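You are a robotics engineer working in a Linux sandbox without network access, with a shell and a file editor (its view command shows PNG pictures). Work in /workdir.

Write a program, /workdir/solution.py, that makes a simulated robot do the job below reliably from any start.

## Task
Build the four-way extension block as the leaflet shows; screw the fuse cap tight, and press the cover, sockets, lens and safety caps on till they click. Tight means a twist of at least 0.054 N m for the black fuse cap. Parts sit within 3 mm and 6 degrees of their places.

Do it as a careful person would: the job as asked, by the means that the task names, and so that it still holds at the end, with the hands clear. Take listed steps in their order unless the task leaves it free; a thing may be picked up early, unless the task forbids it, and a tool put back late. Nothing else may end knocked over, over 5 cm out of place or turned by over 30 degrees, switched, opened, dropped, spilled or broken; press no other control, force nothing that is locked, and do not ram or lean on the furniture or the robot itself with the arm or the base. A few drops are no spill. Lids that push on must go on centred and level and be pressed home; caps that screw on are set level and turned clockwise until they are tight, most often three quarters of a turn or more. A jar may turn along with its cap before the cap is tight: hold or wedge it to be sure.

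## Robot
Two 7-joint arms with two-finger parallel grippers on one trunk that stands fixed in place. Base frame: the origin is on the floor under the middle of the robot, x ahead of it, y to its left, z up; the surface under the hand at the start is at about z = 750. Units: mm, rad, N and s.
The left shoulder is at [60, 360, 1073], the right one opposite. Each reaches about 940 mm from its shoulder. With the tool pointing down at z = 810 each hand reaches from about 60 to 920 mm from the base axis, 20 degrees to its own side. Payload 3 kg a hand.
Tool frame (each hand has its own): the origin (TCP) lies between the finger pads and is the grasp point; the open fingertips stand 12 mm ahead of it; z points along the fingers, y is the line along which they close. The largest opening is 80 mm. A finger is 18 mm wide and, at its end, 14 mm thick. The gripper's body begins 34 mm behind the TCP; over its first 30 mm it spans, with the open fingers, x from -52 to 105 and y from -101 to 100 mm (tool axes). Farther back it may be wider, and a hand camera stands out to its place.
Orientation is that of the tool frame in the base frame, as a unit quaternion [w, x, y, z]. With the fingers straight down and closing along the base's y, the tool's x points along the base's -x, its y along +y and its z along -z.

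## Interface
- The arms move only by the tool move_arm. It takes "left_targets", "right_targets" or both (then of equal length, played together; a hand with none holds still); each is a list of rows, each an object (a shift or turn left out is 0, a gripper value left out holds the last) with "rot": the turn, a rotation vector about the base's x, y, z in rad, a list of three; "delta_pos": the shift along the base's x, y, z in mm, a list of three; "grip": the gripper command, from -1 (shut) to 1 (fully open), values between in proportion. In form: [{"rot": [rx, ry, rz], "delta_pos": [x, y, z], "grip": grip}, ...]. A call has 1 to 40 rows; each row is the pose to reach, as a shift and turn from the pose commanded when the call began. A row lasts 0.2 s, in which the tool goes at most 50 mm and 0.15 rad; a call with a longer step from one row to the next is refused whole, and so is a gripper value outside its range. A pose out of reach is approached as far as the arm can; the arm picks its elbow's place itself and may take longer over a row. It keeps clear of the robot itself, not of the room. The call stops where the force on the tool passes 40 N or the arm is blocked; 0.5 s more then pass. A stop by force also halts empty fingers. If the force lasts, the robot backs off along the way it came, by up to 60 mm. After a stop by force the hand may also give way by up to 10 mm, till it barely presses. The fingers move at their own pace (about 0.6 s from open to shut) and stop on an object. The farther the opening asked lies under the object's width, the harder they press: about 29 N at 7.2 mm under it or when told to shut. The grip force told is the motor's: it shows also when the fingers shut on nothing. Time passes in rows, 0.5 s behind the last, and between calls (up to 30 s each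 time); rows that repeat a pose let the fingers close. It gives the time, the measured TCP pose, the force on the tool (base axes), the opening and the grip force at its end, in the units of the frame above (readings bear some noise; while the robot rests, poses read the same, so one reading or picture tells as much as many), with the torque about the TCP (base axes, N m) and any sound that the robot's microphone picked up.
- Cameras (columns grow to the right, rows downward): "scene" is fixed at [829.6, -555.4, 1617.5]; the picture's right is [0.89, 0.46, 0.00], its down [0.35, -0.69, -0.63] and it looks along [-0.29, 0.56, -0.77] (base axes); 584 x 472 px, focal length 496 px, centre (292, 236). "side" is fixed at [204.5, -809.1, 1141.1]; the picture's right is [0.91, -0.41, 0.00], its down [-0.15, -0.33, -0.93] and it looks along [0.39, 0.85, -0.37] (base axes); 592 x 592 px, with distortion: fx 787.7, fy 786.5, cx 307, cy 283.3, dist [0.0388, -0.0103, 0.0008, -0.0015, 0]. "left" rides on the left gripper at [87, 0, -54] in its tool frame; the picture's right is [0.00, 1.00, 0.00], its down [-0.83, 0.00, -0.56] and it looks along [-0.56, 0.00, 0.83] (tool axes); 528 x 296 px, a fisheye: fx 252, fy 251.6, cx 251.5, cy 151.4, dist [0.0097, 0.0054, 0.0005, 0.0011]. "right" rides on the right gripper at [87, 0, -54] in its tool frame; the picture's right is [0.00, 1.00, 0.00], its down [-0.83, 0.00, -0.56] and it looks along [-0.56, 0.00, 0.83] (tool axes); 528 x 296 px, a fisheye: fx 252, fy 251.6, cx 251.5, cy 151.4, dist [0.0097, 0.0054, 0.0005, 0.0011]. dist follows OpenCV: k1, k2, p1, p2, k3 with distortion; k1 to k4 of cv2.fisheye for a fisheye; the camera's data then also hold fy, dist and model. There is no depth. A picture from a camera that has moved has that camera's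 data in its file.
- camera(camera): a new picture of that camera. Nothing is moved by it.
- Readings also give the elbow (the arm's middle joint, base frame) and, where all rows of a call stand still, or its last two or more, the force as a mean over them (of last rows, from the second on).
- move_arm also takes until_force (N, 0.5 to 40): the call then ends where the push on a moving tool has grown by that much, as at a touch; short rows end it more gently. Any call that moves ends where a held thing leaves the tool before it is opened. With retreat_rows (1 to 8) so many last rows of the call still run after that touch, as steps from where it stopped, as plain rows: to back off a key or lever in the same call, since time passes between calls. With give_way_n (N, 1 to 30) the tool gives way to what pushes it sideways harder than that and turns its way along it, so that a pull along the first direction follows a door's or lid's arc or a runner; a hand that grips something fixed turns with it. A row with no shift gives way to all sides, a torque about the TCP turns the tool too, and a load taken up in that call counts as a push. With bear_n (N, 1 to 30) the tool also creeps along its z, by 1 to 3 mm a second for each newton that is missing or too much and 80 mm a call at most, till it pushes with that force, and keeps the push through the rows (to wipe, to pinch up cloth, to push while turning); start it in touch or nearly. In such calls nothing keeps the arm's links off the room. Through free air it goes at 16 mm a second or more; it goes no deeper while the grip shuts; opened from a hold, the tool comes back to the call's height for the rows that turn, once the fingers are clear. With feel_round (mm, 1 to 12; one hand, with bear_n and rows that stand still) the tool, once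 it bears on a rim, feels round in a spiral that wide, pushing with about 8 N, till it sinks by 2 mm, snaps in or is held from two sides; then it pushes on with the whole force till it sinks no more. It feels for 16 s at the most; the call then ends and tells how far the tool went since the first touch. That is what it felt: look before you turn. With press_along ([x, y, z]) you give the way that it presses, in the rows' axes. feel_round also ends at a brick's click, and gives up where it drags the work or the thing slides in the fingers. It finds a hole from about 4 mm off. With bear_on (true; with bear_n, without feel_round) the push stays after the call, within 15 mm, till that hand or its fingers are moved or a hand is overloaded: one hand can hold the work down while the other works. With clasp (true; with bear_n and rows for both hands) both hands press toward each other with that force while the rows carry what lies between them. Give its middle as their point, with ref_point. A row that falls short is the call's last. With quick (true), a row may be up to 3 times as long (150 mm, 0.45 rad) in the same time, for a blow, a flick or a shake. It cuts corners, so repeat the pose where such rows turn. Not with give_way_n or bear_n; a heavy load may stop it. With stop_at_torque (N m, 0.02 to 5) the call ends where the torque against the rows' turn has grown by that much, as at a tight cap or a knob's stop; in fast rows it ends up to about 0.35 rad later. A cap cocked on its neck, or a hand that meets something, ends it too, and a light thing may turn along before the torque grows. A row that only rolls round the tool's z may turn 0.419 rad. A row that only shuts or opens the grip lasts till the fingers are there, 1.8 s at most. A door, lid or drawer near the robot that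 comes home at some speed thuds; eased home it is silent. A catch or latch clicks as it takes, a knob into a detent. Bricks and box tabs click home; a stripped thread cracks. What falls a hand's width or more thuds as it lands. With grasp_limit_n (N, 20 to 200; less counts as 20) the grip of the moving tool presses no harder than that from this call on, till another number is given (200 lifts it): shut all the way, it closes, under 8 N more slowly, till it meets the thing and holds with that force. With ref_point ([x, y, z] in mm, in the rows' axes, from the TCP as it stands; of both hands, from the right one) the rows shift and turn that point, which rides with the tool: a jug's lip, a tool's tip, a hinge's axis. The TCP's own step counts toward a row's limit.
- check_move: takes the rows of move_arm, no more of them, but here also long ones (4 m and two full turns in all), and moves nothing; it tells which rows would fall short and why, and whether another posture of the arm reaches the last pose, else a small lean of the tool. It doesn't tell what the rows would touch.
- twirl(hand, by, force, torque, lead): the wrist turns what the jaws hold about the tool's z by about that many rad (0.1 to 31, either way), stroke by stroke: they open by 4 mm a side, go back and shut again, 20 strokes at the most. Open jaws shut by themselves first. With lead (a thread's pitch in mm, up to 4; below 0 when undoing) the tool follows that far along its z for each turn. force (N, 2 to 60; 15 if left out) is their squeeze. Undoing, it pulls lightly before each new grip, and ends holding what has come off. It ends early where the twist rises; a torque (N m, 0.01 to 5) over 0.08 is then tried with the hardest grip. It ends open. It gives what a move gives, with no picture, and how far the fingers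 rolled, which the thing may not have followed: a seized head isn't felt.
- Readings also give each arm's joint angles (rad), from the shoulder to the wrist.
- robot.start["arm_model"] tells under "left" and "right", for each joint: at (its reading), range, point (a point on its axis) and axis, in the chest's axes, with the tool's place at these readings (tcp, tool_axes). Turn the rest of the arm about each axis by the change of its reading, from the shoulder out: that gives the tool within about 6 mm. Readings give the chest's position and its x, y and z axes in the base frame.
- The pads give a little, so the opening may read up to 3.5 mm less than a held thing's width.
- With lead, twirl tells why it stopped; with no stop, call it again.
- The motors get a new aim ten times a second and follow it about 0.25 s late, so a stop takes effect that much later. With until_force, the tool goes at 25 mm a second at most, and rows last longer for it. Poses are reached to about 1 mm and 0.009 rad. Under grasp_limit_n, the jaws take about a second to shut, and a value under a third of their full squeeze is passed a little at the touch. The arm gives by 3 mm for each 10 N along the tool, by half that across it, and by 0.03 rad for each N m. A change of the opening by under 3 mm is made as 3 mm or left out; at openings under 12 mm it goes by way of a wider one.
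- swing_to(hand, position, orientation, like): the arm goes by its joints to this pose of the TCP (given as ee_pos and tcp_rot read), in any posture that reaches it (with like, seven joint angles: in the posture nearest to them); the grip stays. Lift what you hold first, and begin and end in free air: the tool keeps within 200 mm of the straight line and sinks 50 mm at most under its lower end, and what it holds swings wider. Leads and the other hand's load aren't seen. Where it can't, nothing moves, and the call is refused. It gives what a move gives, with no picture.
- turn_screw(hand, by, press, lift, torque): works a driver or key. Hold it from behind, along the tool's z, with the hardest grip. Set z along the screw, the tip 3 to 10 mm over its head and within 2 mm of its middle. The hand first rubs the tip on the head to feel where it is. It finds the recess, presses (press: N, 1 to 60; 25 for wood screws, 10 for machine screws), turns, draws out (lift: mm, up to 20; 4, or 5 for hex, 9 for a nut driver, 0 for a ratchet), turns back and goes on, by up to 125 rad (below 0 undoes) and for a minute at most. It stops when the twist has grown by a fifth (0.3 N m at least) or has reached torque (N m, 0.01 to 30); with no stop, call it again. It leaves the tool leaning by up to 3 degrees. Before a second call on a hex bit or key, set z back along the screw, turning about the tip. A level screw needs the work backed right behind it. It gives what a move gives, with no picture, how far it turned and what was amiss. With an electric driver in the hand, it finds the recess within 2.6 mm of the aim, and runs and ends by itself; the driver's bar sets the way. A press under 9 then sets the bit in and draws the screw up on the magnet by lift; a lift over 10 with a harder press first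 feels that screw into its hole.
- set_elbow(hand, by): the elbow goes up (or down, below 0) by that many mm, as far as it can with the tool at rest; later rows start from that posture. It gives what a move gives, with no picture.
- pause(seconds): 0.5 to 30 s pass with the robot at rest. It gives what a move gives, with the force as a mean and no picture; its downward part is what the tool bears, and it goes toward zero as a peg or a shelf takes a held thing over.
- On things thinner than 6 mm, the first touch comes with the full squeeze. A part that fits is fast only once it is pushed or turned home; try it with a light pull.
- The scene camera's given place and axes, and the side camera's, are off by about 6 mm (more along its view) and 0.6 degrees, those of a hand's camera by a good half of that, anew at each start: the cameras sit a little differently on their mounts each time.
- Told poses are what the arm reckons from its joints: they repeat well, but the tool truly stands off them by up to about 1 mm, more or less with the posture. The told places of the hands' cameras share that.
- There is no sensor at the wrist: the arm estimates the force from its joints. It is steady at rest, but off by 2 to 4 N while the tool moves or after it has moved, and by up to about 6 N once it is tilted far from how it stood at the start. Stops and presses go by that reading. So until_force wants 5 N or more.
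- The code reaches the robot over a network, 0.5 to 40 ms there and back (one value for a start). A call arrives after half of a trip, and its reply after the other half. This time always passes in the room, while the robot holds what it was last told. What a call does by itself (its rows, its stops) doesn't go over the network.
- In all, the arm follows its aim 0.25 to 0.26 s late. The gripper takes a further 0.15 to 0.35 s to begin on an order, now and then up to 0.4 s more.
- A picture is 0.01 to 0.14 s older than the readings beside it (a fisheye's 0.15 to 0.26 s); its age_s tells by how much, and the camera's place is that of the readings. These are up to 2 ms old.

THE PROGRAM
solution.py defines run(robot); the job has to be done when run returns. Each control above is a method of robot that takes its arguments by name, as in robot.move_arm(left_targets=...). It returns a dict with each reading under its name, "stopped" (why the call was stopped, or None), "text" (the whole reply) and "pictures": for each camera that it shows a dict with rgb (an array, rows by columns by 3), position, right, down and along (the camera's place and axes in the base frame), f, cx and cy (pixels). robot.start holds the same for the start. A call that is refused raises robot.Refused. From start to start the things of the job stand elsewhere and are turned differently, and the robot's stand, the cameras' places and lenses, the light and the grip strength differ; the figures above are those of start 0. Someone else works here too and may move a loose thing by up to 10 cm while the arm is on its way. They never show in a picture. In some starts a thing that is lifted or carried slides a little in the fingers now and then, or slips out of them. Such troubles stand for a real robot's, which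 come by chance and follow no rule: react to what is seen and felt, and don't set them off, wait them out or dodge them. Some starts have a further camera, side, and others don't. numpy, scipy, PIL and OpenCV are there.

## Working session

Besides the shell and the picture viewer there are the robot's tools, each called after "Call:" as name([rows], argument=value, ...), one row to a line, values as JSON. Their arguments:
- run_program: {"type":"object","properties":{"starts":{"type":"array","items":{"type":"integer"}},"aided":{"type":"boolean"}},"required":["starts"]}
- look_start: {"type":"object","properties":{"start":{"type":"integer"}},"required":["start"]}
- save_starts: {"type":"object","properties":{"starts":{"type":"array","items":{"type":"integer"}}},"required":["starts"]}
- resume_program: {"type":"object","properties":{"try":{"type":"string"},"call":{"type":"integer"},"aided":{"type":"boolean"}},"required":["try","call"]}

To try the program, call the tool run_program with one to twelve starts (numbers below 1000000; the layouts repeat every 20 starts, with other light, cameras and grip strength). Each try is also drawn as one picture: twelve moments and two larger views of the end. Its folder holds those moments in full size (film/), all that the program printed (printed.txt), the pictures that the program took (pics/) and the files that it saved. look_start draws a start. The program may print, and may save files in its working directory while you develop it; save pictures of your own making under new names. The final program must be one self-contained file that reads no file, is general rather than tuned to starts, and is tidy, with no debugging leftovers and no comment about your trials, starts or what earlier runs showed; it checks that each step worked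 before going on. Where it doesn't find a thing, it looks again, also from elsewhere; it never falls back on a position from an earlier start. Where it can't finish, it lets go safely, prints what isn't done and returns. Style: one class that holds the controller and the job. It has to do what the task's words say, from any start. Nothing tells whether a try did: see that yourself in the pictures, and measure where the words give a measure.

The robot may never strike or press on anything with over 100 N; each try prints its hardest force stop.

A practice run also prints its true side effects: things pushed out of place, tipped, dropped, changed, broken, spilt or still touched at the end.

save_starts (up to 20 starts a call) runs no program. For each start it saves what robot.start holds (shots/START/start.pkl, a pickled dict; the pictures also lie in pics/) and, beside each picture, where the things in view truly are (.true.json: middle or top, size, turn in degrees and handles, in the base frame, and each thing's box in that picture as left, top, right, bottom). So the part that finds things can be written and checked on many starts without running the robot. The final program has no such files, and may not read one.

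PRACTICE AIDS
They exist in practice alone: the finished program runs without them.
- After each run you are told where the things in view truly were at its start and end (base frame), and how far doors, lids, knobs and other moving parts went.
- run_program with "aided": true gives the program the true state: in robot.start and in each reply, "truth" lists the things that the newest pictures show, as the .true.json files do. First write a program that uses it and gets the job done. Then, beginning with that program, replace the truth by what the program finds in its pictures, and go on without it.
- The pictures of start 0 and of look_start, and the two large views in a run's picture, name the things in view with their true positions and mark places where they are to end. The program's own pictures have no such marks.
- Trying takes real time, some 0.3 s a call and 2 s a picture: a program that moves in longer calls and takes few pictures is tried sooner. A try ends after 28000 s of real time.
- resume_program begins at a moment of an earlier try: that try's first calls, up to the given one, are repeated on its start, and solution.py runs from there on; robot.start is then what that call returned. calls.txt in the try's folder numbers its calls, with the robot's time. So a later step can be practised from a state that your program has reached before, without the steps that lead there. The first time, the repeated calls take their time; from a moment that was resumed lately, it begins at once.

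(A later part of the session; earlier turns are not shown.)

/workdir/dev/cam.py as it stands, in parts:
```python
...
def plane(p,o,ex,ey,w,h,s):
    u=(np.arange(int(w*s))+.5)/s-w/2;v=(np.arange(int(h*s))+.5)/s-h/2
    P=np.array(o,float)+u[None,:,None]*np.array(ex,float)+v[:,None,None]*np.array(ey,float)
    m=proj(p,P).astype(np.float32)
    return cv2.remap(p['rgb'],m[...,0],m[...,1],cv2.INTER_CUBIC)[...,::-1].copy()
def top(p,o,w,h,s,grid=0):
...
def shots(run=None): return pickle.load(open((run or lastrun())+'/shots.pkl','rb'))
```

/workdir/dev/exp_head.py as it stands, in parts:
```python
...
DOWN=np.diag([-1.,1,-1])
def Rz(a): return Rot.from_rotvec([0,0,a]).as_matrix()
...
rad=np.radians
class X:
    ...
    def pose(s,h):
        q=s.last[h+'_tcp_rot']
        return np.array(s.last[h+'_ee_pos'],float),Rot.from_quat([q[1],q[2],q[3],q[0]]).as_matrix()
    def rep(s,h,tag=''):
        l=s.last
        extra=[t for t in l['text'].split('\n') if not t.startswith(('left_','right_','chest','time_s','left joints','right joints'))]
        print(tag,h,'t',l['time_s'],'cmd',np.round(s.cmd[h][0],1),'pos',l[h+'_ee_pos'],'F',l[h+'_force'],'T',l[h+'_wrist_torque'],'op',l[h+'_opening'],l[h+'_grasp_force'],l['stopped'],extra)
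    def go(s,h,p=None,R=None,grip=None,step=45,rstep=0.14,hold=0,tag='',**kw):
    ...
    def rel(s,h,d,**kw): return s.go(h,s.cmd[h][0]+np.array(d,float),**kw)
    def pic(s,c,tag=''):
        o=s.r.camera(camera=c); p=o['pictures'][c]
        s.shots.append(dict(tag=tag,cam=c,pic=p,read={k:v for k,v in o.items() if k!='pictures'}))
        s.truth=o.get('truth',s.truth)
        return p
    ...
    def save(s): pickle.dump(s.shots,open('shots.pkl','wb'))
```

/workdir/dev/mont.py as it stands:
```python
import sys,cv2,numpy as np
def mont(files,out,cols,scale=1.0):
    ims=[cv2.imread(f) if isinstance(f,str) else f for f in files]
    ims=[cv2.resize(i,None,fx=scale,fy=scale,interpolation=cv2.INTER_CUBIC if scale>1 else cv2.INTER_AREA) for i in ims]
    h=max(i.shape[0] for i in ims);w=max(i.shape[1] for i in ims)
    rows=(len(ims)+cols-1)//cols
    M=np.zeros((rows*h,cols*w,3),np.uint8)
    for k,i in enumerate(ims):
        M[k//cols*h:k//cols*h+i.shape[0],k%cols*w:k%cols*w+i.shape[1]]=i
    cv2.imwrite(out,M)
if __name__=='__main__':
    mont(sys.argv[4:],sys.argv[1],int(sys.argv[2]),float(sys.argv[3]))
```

View /workdir/tmp/m.png

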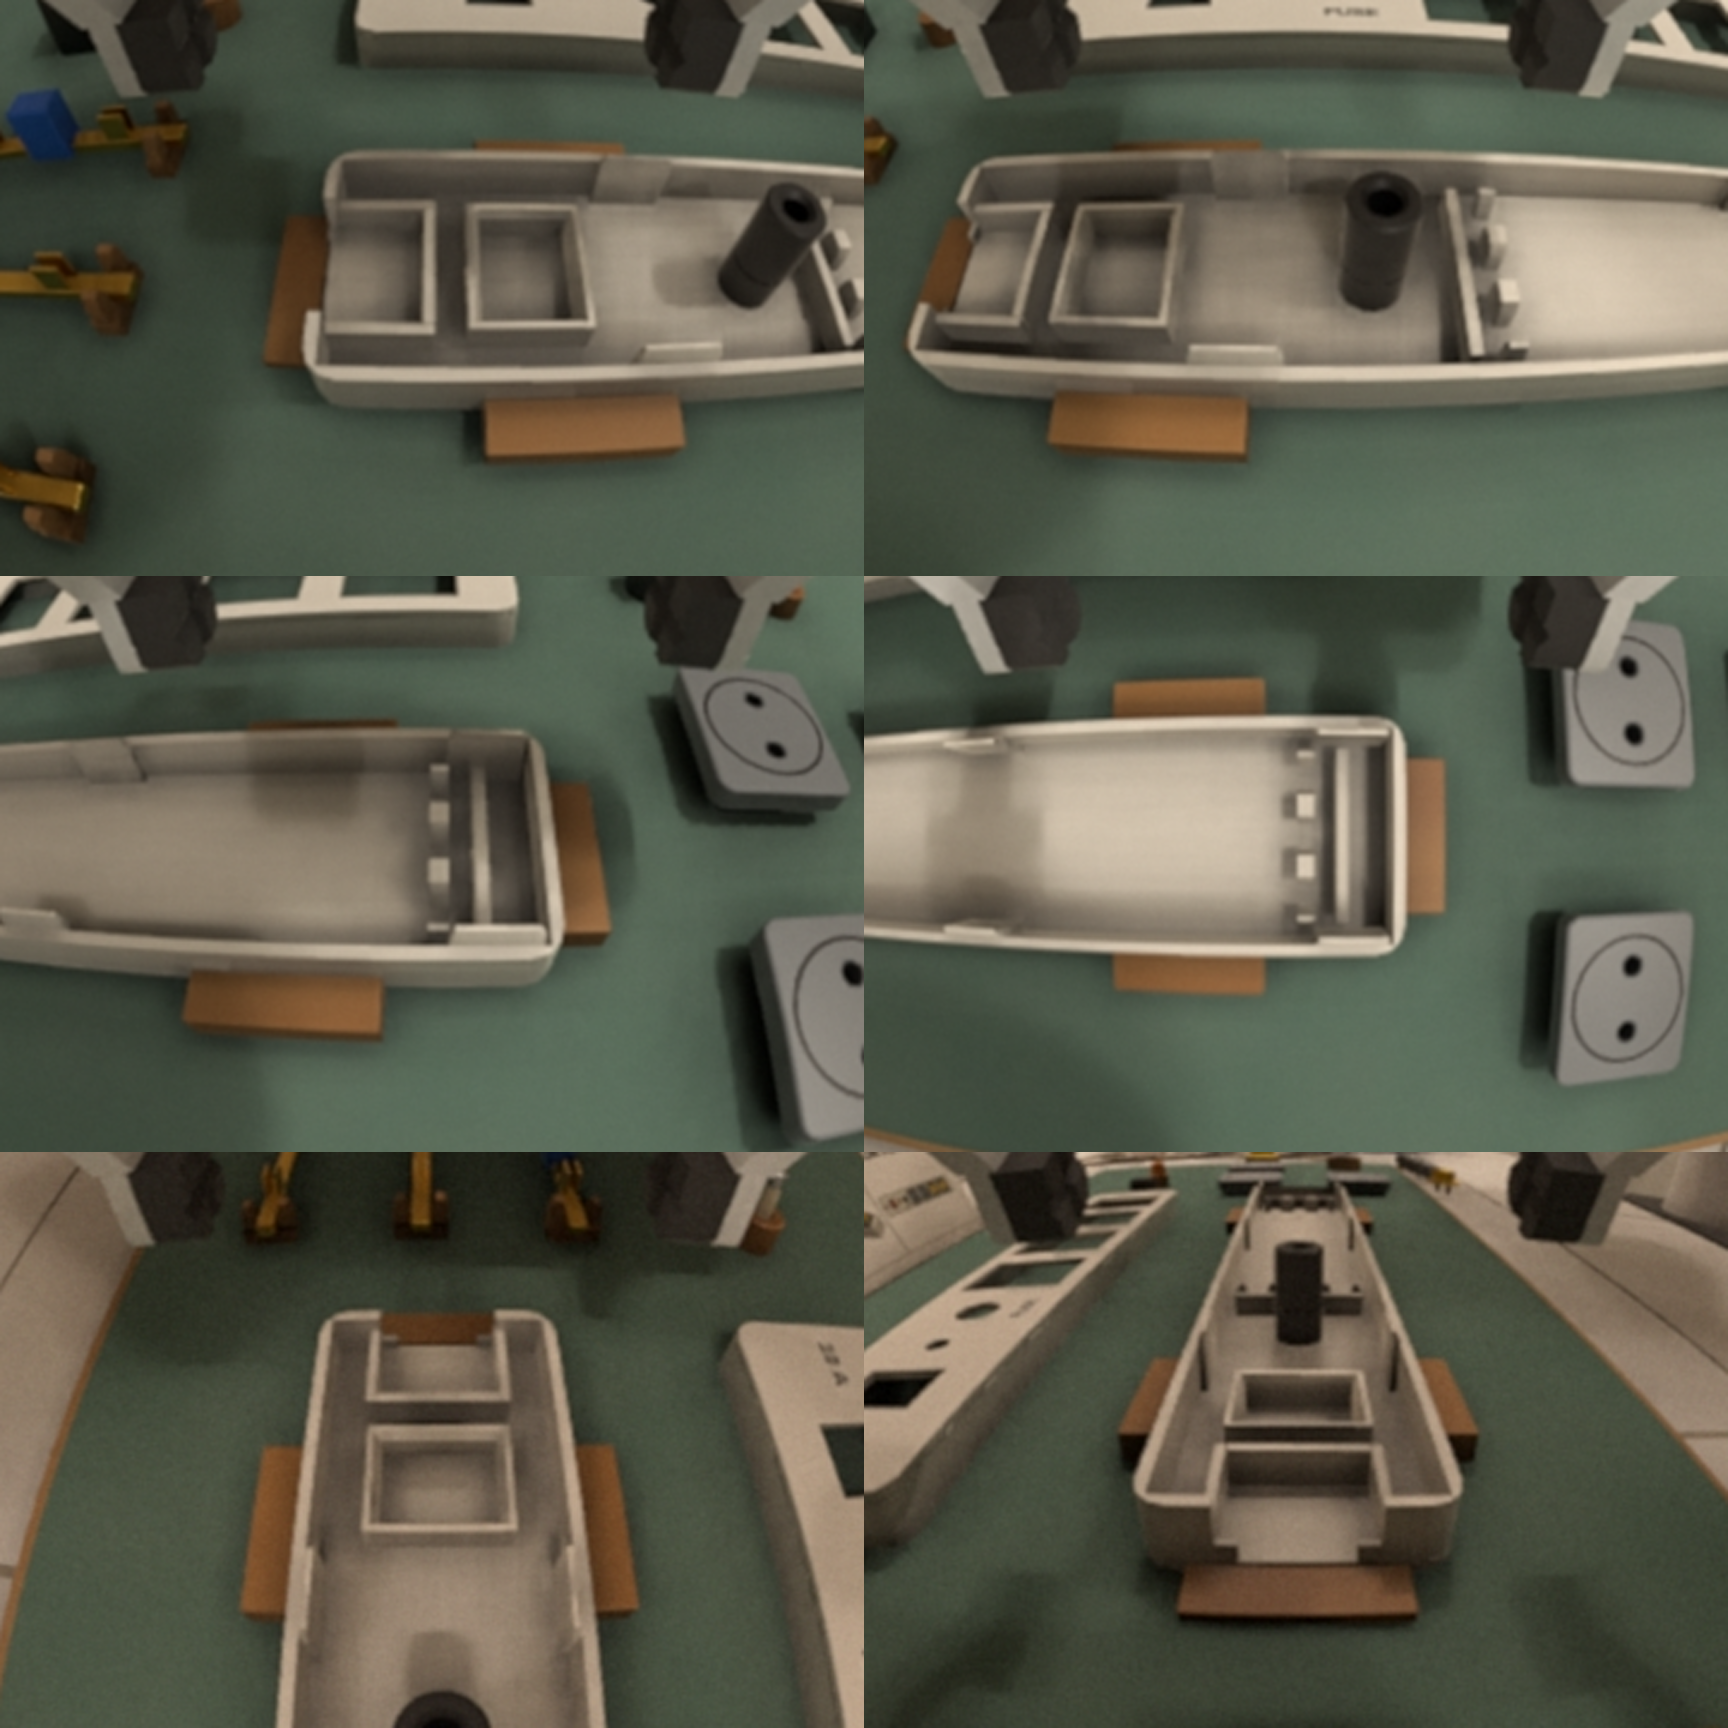

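View /workdir/tmp/m2.png

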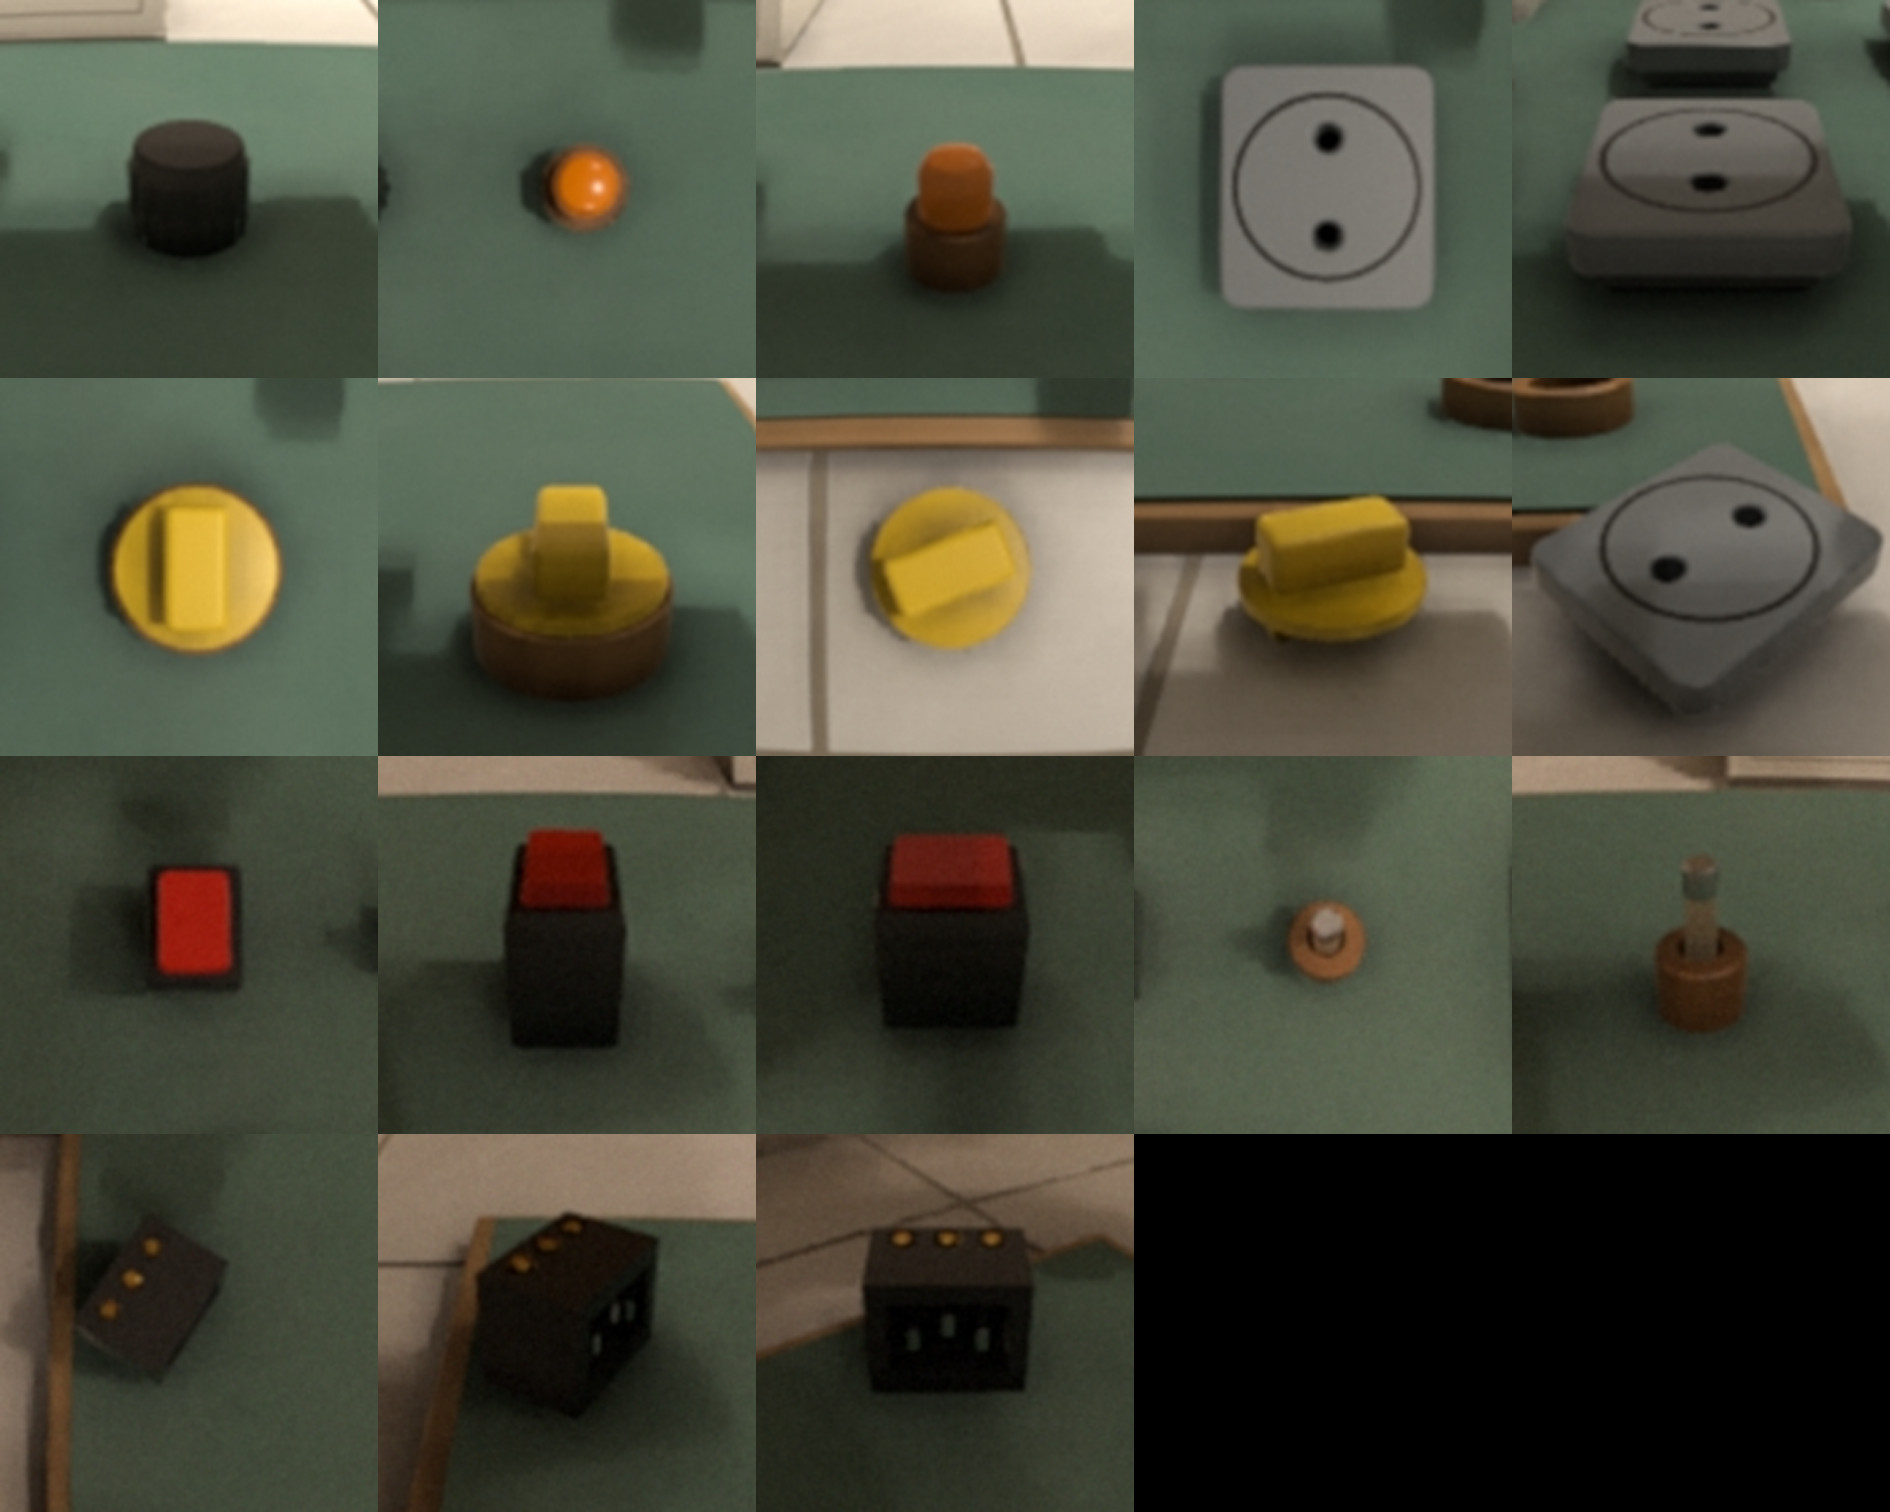

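```bash
cd /workdir/dev; python3 -c "
from cam import *
from mont import mont
S={s['tag']:s['pic'] for s in shots()}
e=np.array([0,0,1.])
ims=[top(S['brown_top'],[525,355,772],220,36,8,10),top(S['green_top'],[575,355,772],220,36,8,10),top(S['blue_top'],[625,355,788],220,36,8,10)]
ims+=[plane(S[n+'_obl'],[x,355,778],[0,-1,0],-e,220,36,8) for n,x in (('brown',522),('green',572),('blue',622))]
ims=[np.clip(i*1.5,0,255).astype(np.uint8) for i in ims]
mont(ims,'../tmp/m.png',1)
"
```

```text
(no output)
```

View /workdir/tmp/m.png

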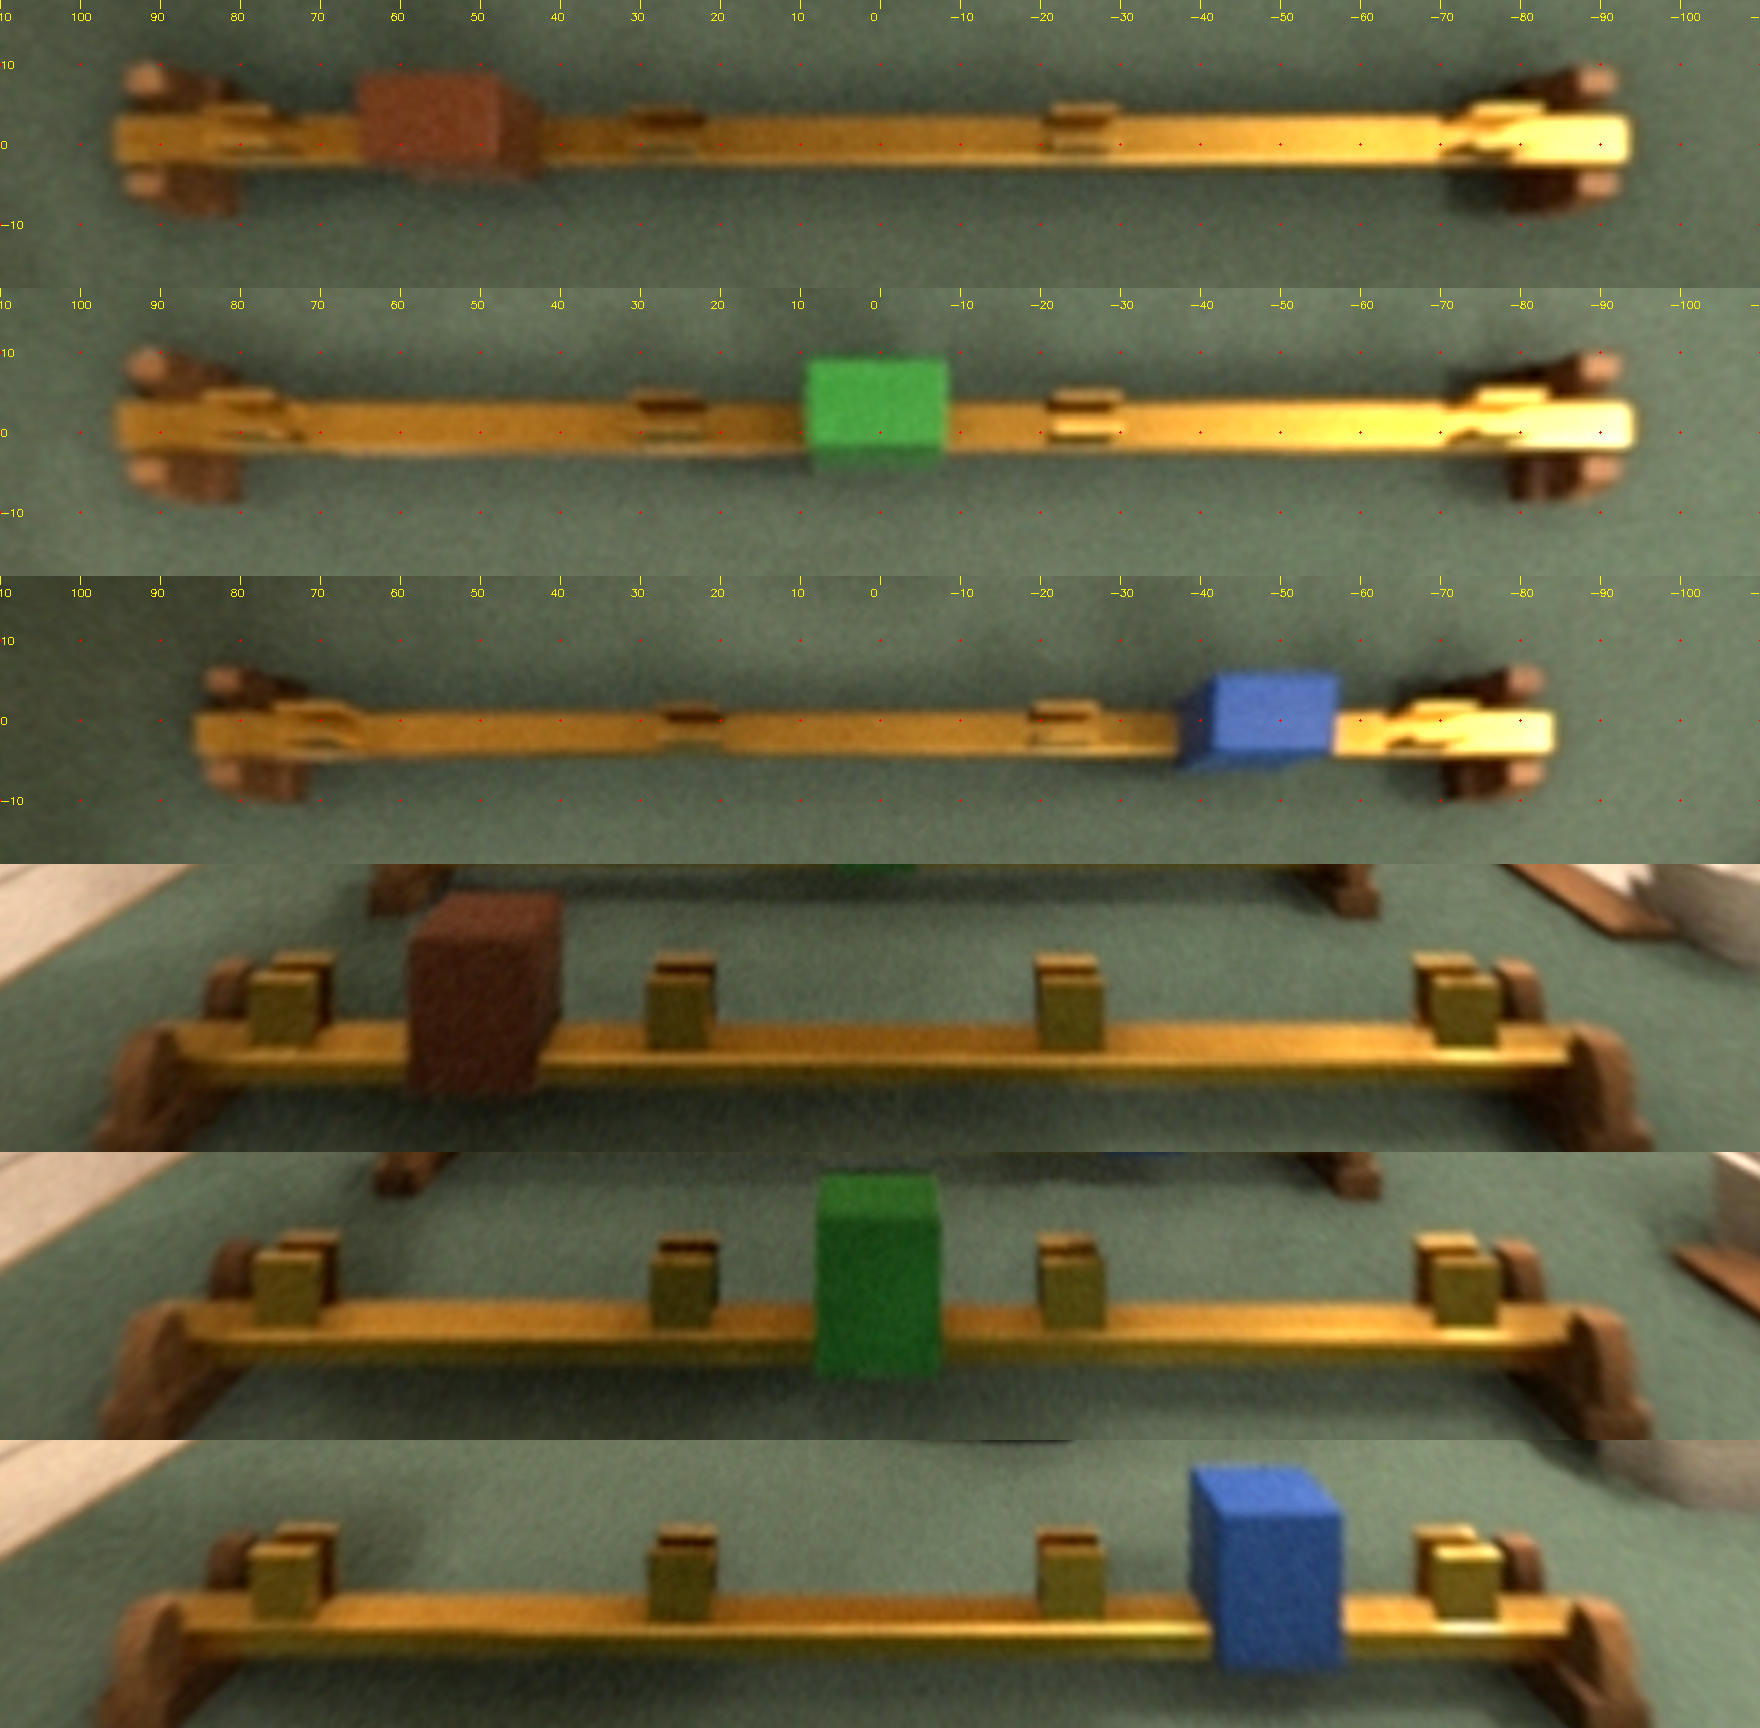

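```bash
cd /workdir/dev; python3 -c "
from cam import *
from mont import mont
S={s['tag']:s['pic'] for s in shots()}
ims=[top(S['base_e1'],[580,170,774],110,80,8,10),top(S['base_e2'],[580,170,774],110,80,8,10),top(S['base_top-90'],[580,-70,772],110,80,8,10),top(S['base_top50'],[580,80,772],110,80,8,10)]
mont(ims,'../tmp/m.png',2)
a=cv2.imread('../tmp/m.png');b=top(S['cover_top-70'],[690,50,777],352,76,5,10)
cv2.imwrite('../tmp/m.png',np.vstack([a,b]))
print([S[k]['position'] for k in ('base_top-90','base_top50','cover_top-70')])
"
```

```text
[array([578.9, -90.8, 924.3]), array([578.5,  49. , 924.2]), array([605.6,  71.2, 963.2])]
```

View /workdir/tmp/m.png

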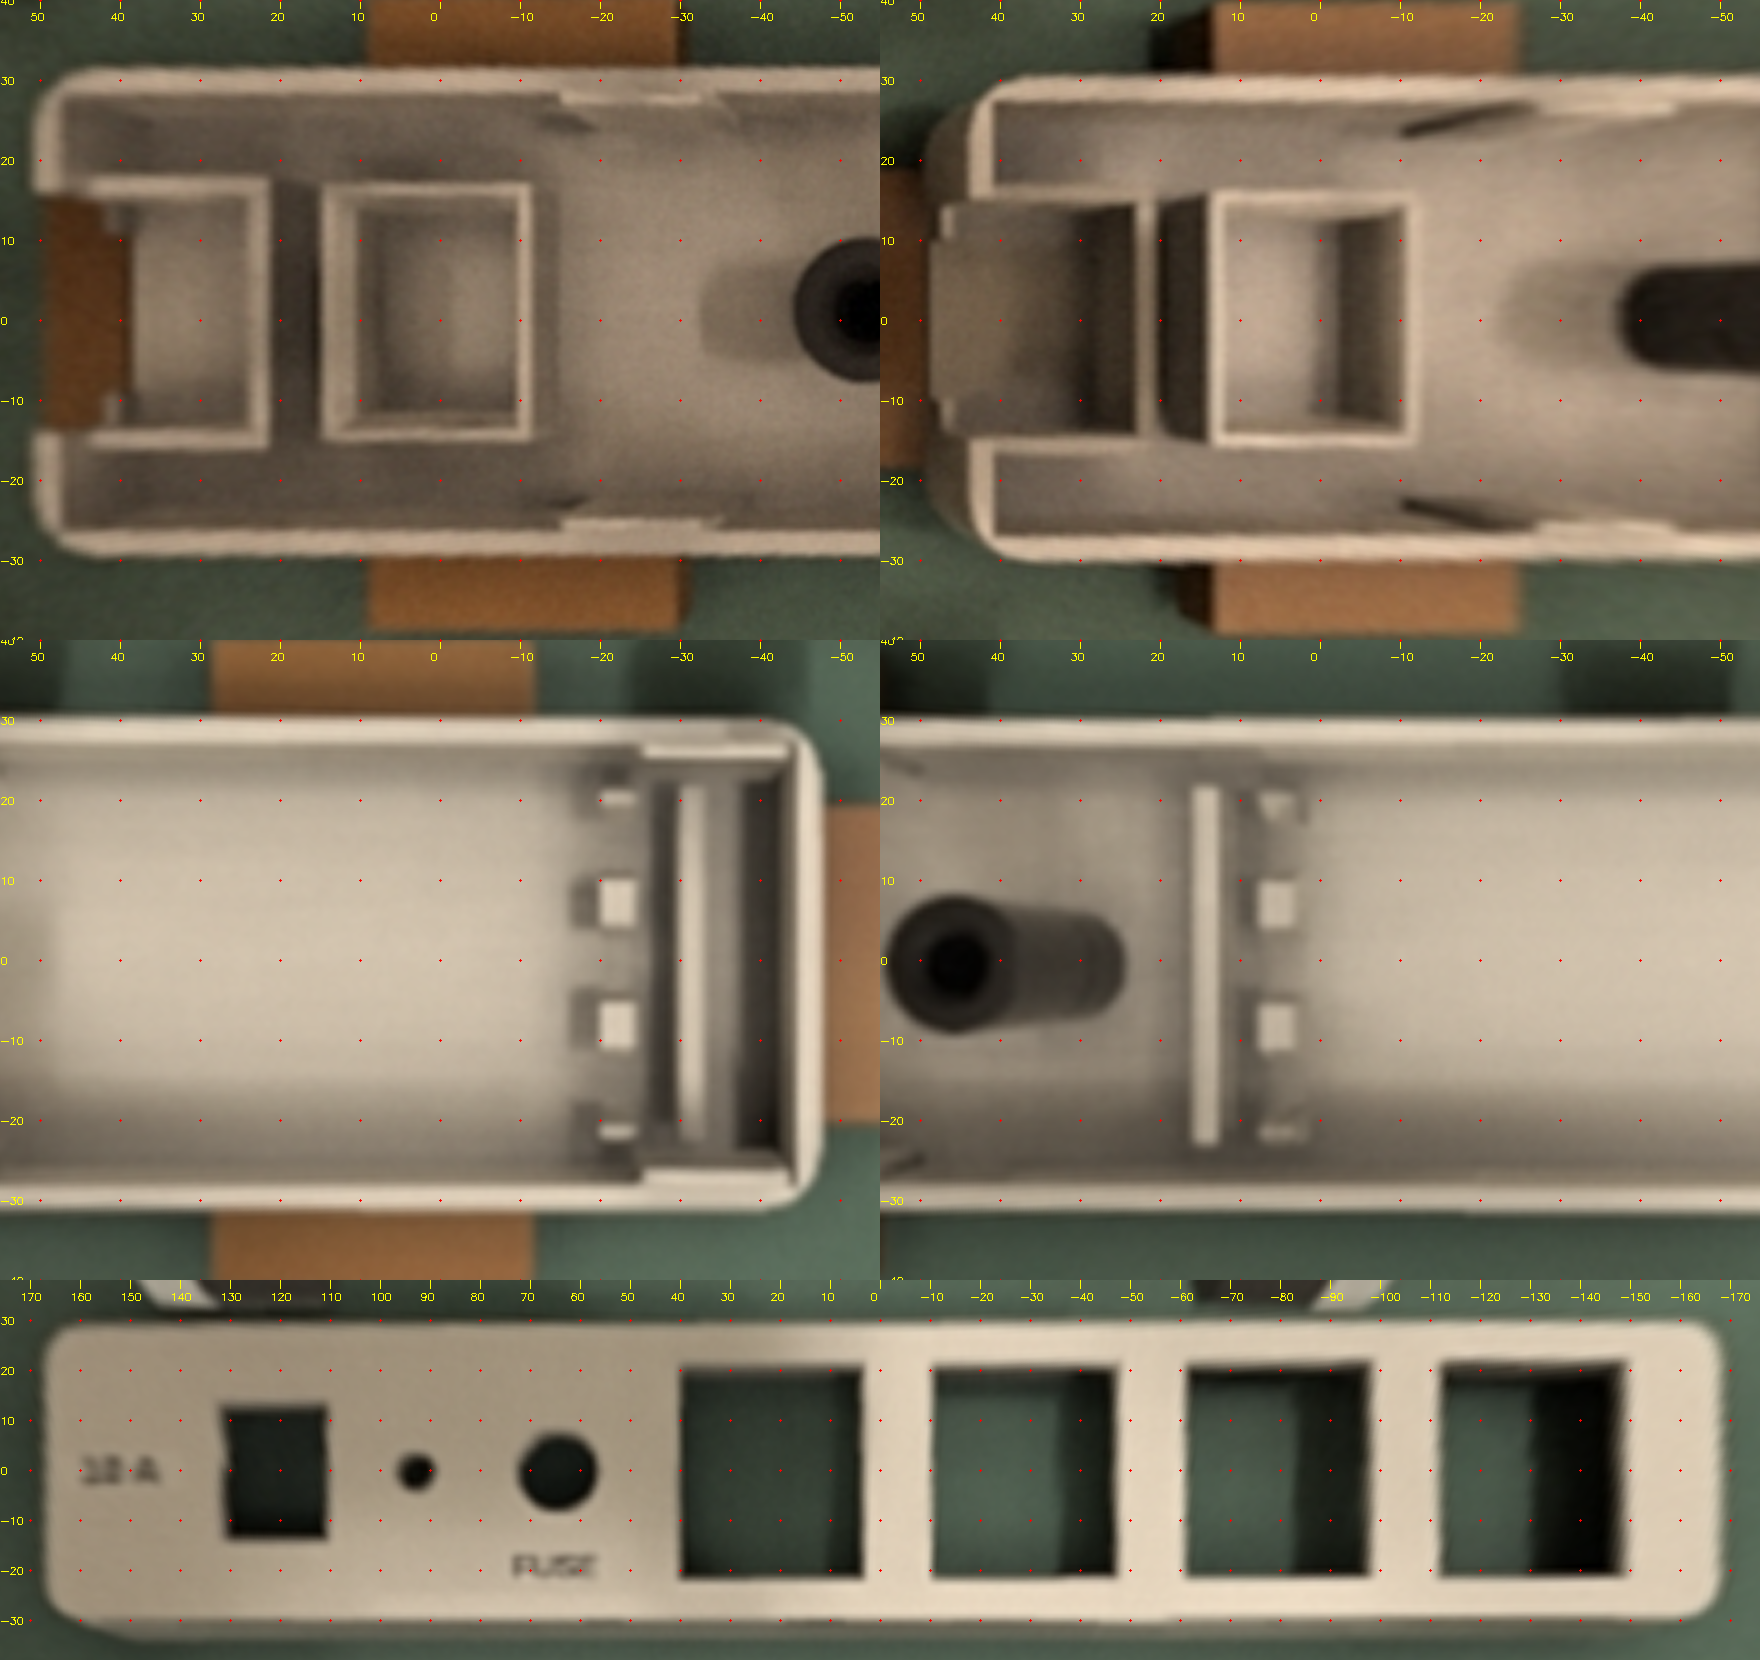

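```bash
cd /workdir; cat > dev/exp_mech.py <<'E'
def settle(x,h,p,R,n=3,tag='settle'):
    for i in range(n):
        pm,Rm=x.pose(h); e=np.array(p,float)-pm; er=Rot.from_matrix(R@Rm.T).as_rotvec()
        print('   err',np.round(e,2),np.round(er*1000,1))
        if np.linalg.norm(e)<0.25 and np.linalg.norm(er)<0.002: break
        x.go(h,x.cmd[h][0]+e,Rot.from_rotvec(er).as_matrix()@x.cmd[h][1],tag=tag)
def pick(x,h,p,yaw,w,tag,up=60,**kw):
    R=Rz(rad(yaw))@DOWN;p=np.array(p,float)
    x.go(h,p+[0,0,50],R,grip=min(80,w+14),tag=tag+' above');x.pic(h,tag+'_above')
    x.go(h,p,R,step=20,tag=tag+' down');settle(x,h,p,R);x.pic(h,tag+'_open')
    x.go(h,grip=0,tag=tag+' shut',**kw);x.pic(h,tag+'_shut')
    x.rel(h,[0,0,up],step=20,tag=tag+' lift');x.pic(h,tag+'_held')
def put(x,h,p,yaw,w,tag,over=16,f=8,press=0):
    R=Rz(rad(yaw))@DOWN;p=np.array(p,float)
    x.go(h,p+[0,0,45],R,tag=tag+' carry')
    x.go(h,p+[0,0,over],R,step=20,tag=tag+' over');settle(x,h,p+[0,0,over],R);x.pic(h,tag+'_over')
    x.rel(h,[0,0,-over-4],step=2,until_force=f,tag=tag+' in')
    if press:
        x.go(h,hold=8,bear_n=press,tag=tag+' press')
    x.pic(h,tag+'_in')
    if w:
        x.go(h,grip=w+8,tag=tag+' open')
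        x.rel(h,[0,0,45],step=20,tag=tag+' up');x.pic(h,tag+'_done')
E
cat > dev/e2.py <<'E'
def run(robot):
    x=X(robot);B=np.array([580,0,762.])
    x.go('right',[450,-350,1000])
    h='left'
    x.go(h,[500,100,800],grip=0)
    x.go(h,[500,100,768],step=1.5,until_force=6,tag='touch');x.pic(h,'touch')
    for i in range(4): x.rel(h,[0,0,-1],tag='deeper')
    x.rel(h,[0,0,80])
    pick(x,h,[695,340,762+13+12],0,20,'inlet');put(x,h,B+[0,152.5,3+13+12],0,20,'inlet')
    pick(x,h,[735,427,762+19+12],12,26,'switch');put(x,h,B+[0,120,3+19+12],-90,26,'switch')
    for n,X0,dy,dx in (('brown',525,50,-15),('green',575,0,0),('blue',625,-50,15)):
        pick(x,h,[X0,305+dy,768+12+12],0,12,n);put(x,h,B+[dx,-53+dy,5+12+12],0,16,n)
    pick(x,h,[690,0,762+4+12],-90,58,'cover');put(x,h,B+[0,0,18+4+12],-90,58,'cover',over=22,f=10,press=25)
    pick(x,h,[695,220,762+24+12],0,8,'fuse');put(x,h,B+[0,64,12+24+12],0,8,'fuse',over=25)
    x.go(h,[450,400,1000],DOWN)
    h='right'
    pick(x,h,[700,-220,762+4+12],0,21,'fcap');put(x,h,B+[0,64,33+4+12],0,0,'fcap',over=14)
    x.last=robot.twirl(hand=h,by=12,force=15,torque=0.07,lead=1.5);x.rep(h,'twirl');x.cmd[h]=x.pose(h)
    x.rel(h,[0,0,45],step=20);x.pic(h,'fcap_done')
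    x.go(h,R=DOWN)
    pick(x,h,[700,-275,776+12],90,13,'lens');put(x,h,B+[0,92,33+2+12],90,13,'lens',over=10,press=18)
    for p,y in (([535,-230],22),([617,-230],-78),([617,-305],-128)):
        pick(x,h,p+[770+12],90,48,f'sock{y}');put(x,h,B+[0,y,33+1+12],90,48,f'sock{y}',over=10,press=22)
    for p,y in (([535,-380],-78),([617,-380],-128)):
        pick(x,h,p+[779+12],0,11,f'cap{y}');put(x,h,B+[0,y,33+7+5+12],0,11,f'cap{y}',over=13,press=22)
    x.go(h,[560,0,1000],grip=80);x.pic(h,'end')
    x.save()
    for t in x.truth: print(t['name'],t['centre'],t.get('yaw'),t.get('tilt'),t.get('foot_top_z'))
E
cat dev/exp_head.py dev/exp_mech.py dev/e2.py > solution.py
```

```text
(no output)
```

Call:
run_program(starts=[2], aided=true)

```text
start 2: the program ran to its end; ended at 318 s after 328 calls; force stops 2, the hardest at 40 N; side effects: none; picture: runs/005_start2/film.png
truly, at the start (base frame, mm): black mains inlet middle [695.0, 340.0, 773.0], turned -90.0 degrees; brown contact rail middle [525.0, 305.0, 778.0], turned -90.0 degrees; green contact rail middle [575.0, 305.0, 778.0], turned -90.0 degrees; blue contact rail middle [625.0, 305.0, 778.0], turned -90.0 degrees; red push switch middle [735.0, 427.0, 779.0], turned 12.0 degrees; cartridge fuse middle [695.0, 220.0, 778.0], turned -90.0 degrees; white extension block cover middle [690.0, 0.0, 769.0], turned -90.0 degrees; black fuse cap middle [700.0, -220.0, 770.0], turned -90.0 degrees; orange pilot lens middle [700.0, -275.0, 777.0], turned -90.0 degrees; grey socket insert middle [535.0, -230.0, 769.0], turned -90.0 degrees; grey socket insert middle [437.0, -315.0, 757.0], turned -107.0 degrees; grey socket insert middle [617.0, -230.0, 769.0], turned -90.0 degrees; grey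 socket insert middle [617.0, -305.0, 769.0], turned -90.0 degrees; yellow safety cap middle [535.0, -380.0, 776.0], turned -90.0 degrees; yellow safety cap middle [617.0, -380.0, 776.0], turned -90.0 degrees; white extension block base middle [580.0, 0.0, 778.0], turned -90.0 degrees
truly, at the end (base frame, mm): black mains inlet middle [581.0, 154.0, 781.0], turned -96.0 degrees; brown contact rail middle [566.0, -53.0, 779.0], turned -90.0 degrees; green contact rail middle [580.0, -53.0, 775.0], turned -90.0 degrees; blue contact rail middle [595.0, -53.0, 775.0], turned -90.0 degrees; red push switch middle [581.0, 120.0, 782.0], turned -90.0 degrees; cartridge fuse middle [580.0, 64.0, 792.0], turned -96.0 degrees; white extension block cover middle [580.0, 0.0, 789.0], turned -90.0 degrees; black fuse cap middle [581.0, 64.0, 807.0], turned 99.0 degrees; orange pilot lens middle [579.0, 92.0, 801.0], turned -90.0 degrees; grey socket insert middle [580.0, 22.0, 799.0], turned -90.0 degrees; grey socket insert middle [437.0, -315.0, 757.0], turned -107.0 degrees; grey socket insert middle [580.0, -78.0, 796.0], turned -90.0 degrees; grey socket insert middle [580.0, -128.0, 796.0], turned -90.0 degrees; yellow safety cap middle [580.0, -78.0, 805.0], turned -90.0 degrees; yellow safety cap middle [580.0, -128.0, 805.0], turned -90.0 degrees; white extension block base middle [581.0, 0.0, 778.0], turned -90.0 degrees
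 op 11.0 34.0 None ['stops so far: 2, the hardest at 40 N']
   err [ 0.6 -0.5 -0.7] [ 2. -4.  0.]
settle right t 308.9 cmd [ 580.  -128.   831.9] pos [580.0, -128.3, 831.8] F [1.4, 1.8, -0.9] T [-0.21, 0.1, 0.11] op 11.0 33.8 None ['stops so far: 2, the hardest at 40 N']
cap-128 in right t 311.2 cmd [ 580.  -128.   814.9] pos [581.0, -128.1, 821.8] F [-0.6, 1.0, 1.3] T [-0.15, -0.03, 0.08] op 11.0 33.4 stopped in row 9 (right hand): the force on the tool changed by as much as was asked; the commanded pose now lies on the row's line, as far along as the tool got ['stops so far: 2, the hardest at 40 N', "stopped in row 9 (right hand): the force on the tool changed by as much as was asked; the commanded pose now lies on the row's line, as far along as the tool got"]
cap-128 press right t 313.6 cmd [ 581.  -128.1  821.8] pos [582.1, -127.3, 819.7] F [-3.0, 1.1, 22.9] T [-0.44, -0.07, 0.1] op 11.2 33.9 None ['stops so far: 2, the hardest at 40 N']
cap-128 open right t 315.5 cmd [ 582.1 -127.3  819.7] pos [582.1, -127.5, 819.6] F [-0.4, 1.5, 0.3] T [-0.16, -0.05, -0.04] op 19.2 0.1 None ['stops so far: 2, the hardest at 40 N']
cap-128 up right t 316.6 cmd [ 582.1 -127.3  864.7] pos [579.7, -128.7, 853.9] F [0.7, 1.5, -0.9] T [-0.2, -0.01, 0.03] op 19.2 0.1 None ['stops so far: 2, the hardest at 40 N']
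 right t 318.2 cmd [ 560.    0. 1000.] pos [558.7, -1.1, 989.1] F [0.3, 1.9, 0.7] T [-0.17, 0.01, 0.02] op 80.0 0.1 None ['stops so far: 2, the hardest at 40 N']
black mains inlet [581.0, 154.0, 781.0] -96.0 21 [765.0, 797.0]
brown contact rail [566.0, -53.0, 779.0] -90.0 2 [765.0, 793.0]
green contact rail [580.0, -53.0, 775.0] -90.0 0 [765.0, 785.0]
blue contact rail [595.0, -53.0, 775.0] -90.0 0 [765.0, 785.0]
red push switch [581.0, 120.0, 782.0] -90.0 0 [765.0, 799.0]
cartridge fuse [580.0, 64.0, 792.0] -96.0 0 [776.0, 808.0]
white extension block cover [580.0, 0.0, 789.0] -90.0 1 [778.0, 800.0]
black fuse cap [581.0, 64.0, 807.0] 99.0 0 [799.0, 816.0]
orange pilot lens [579.0, 92.0, 801.0] -90.0 1 [792.0, 810.0]
grey socket insert [580.0, 22.0, 799.0] -90.0 1 [791.0, 807.0]
grey socket insert [437.0, -315.0, 757.0] -107.0 0 [750.0, 764.0]
grey socket insert [580.0, -78.0, 796.0] -90.0 1 [788.0, 804.0]
grey socket insert [580.0, -128.0, 796.0] -90.0 1 [788.0, 804.0]
yellow safety cap [580.0, -78.0, 805.0] -90.0 1 [793.0, 817.0]
yellow safety cap [580.0, -128.0, 805.0] -90.0 1 [793.0, 817.0]
white extension block base [581.0, 0.0, 778.0] -90.0 0 [762.0, 795.0]
```

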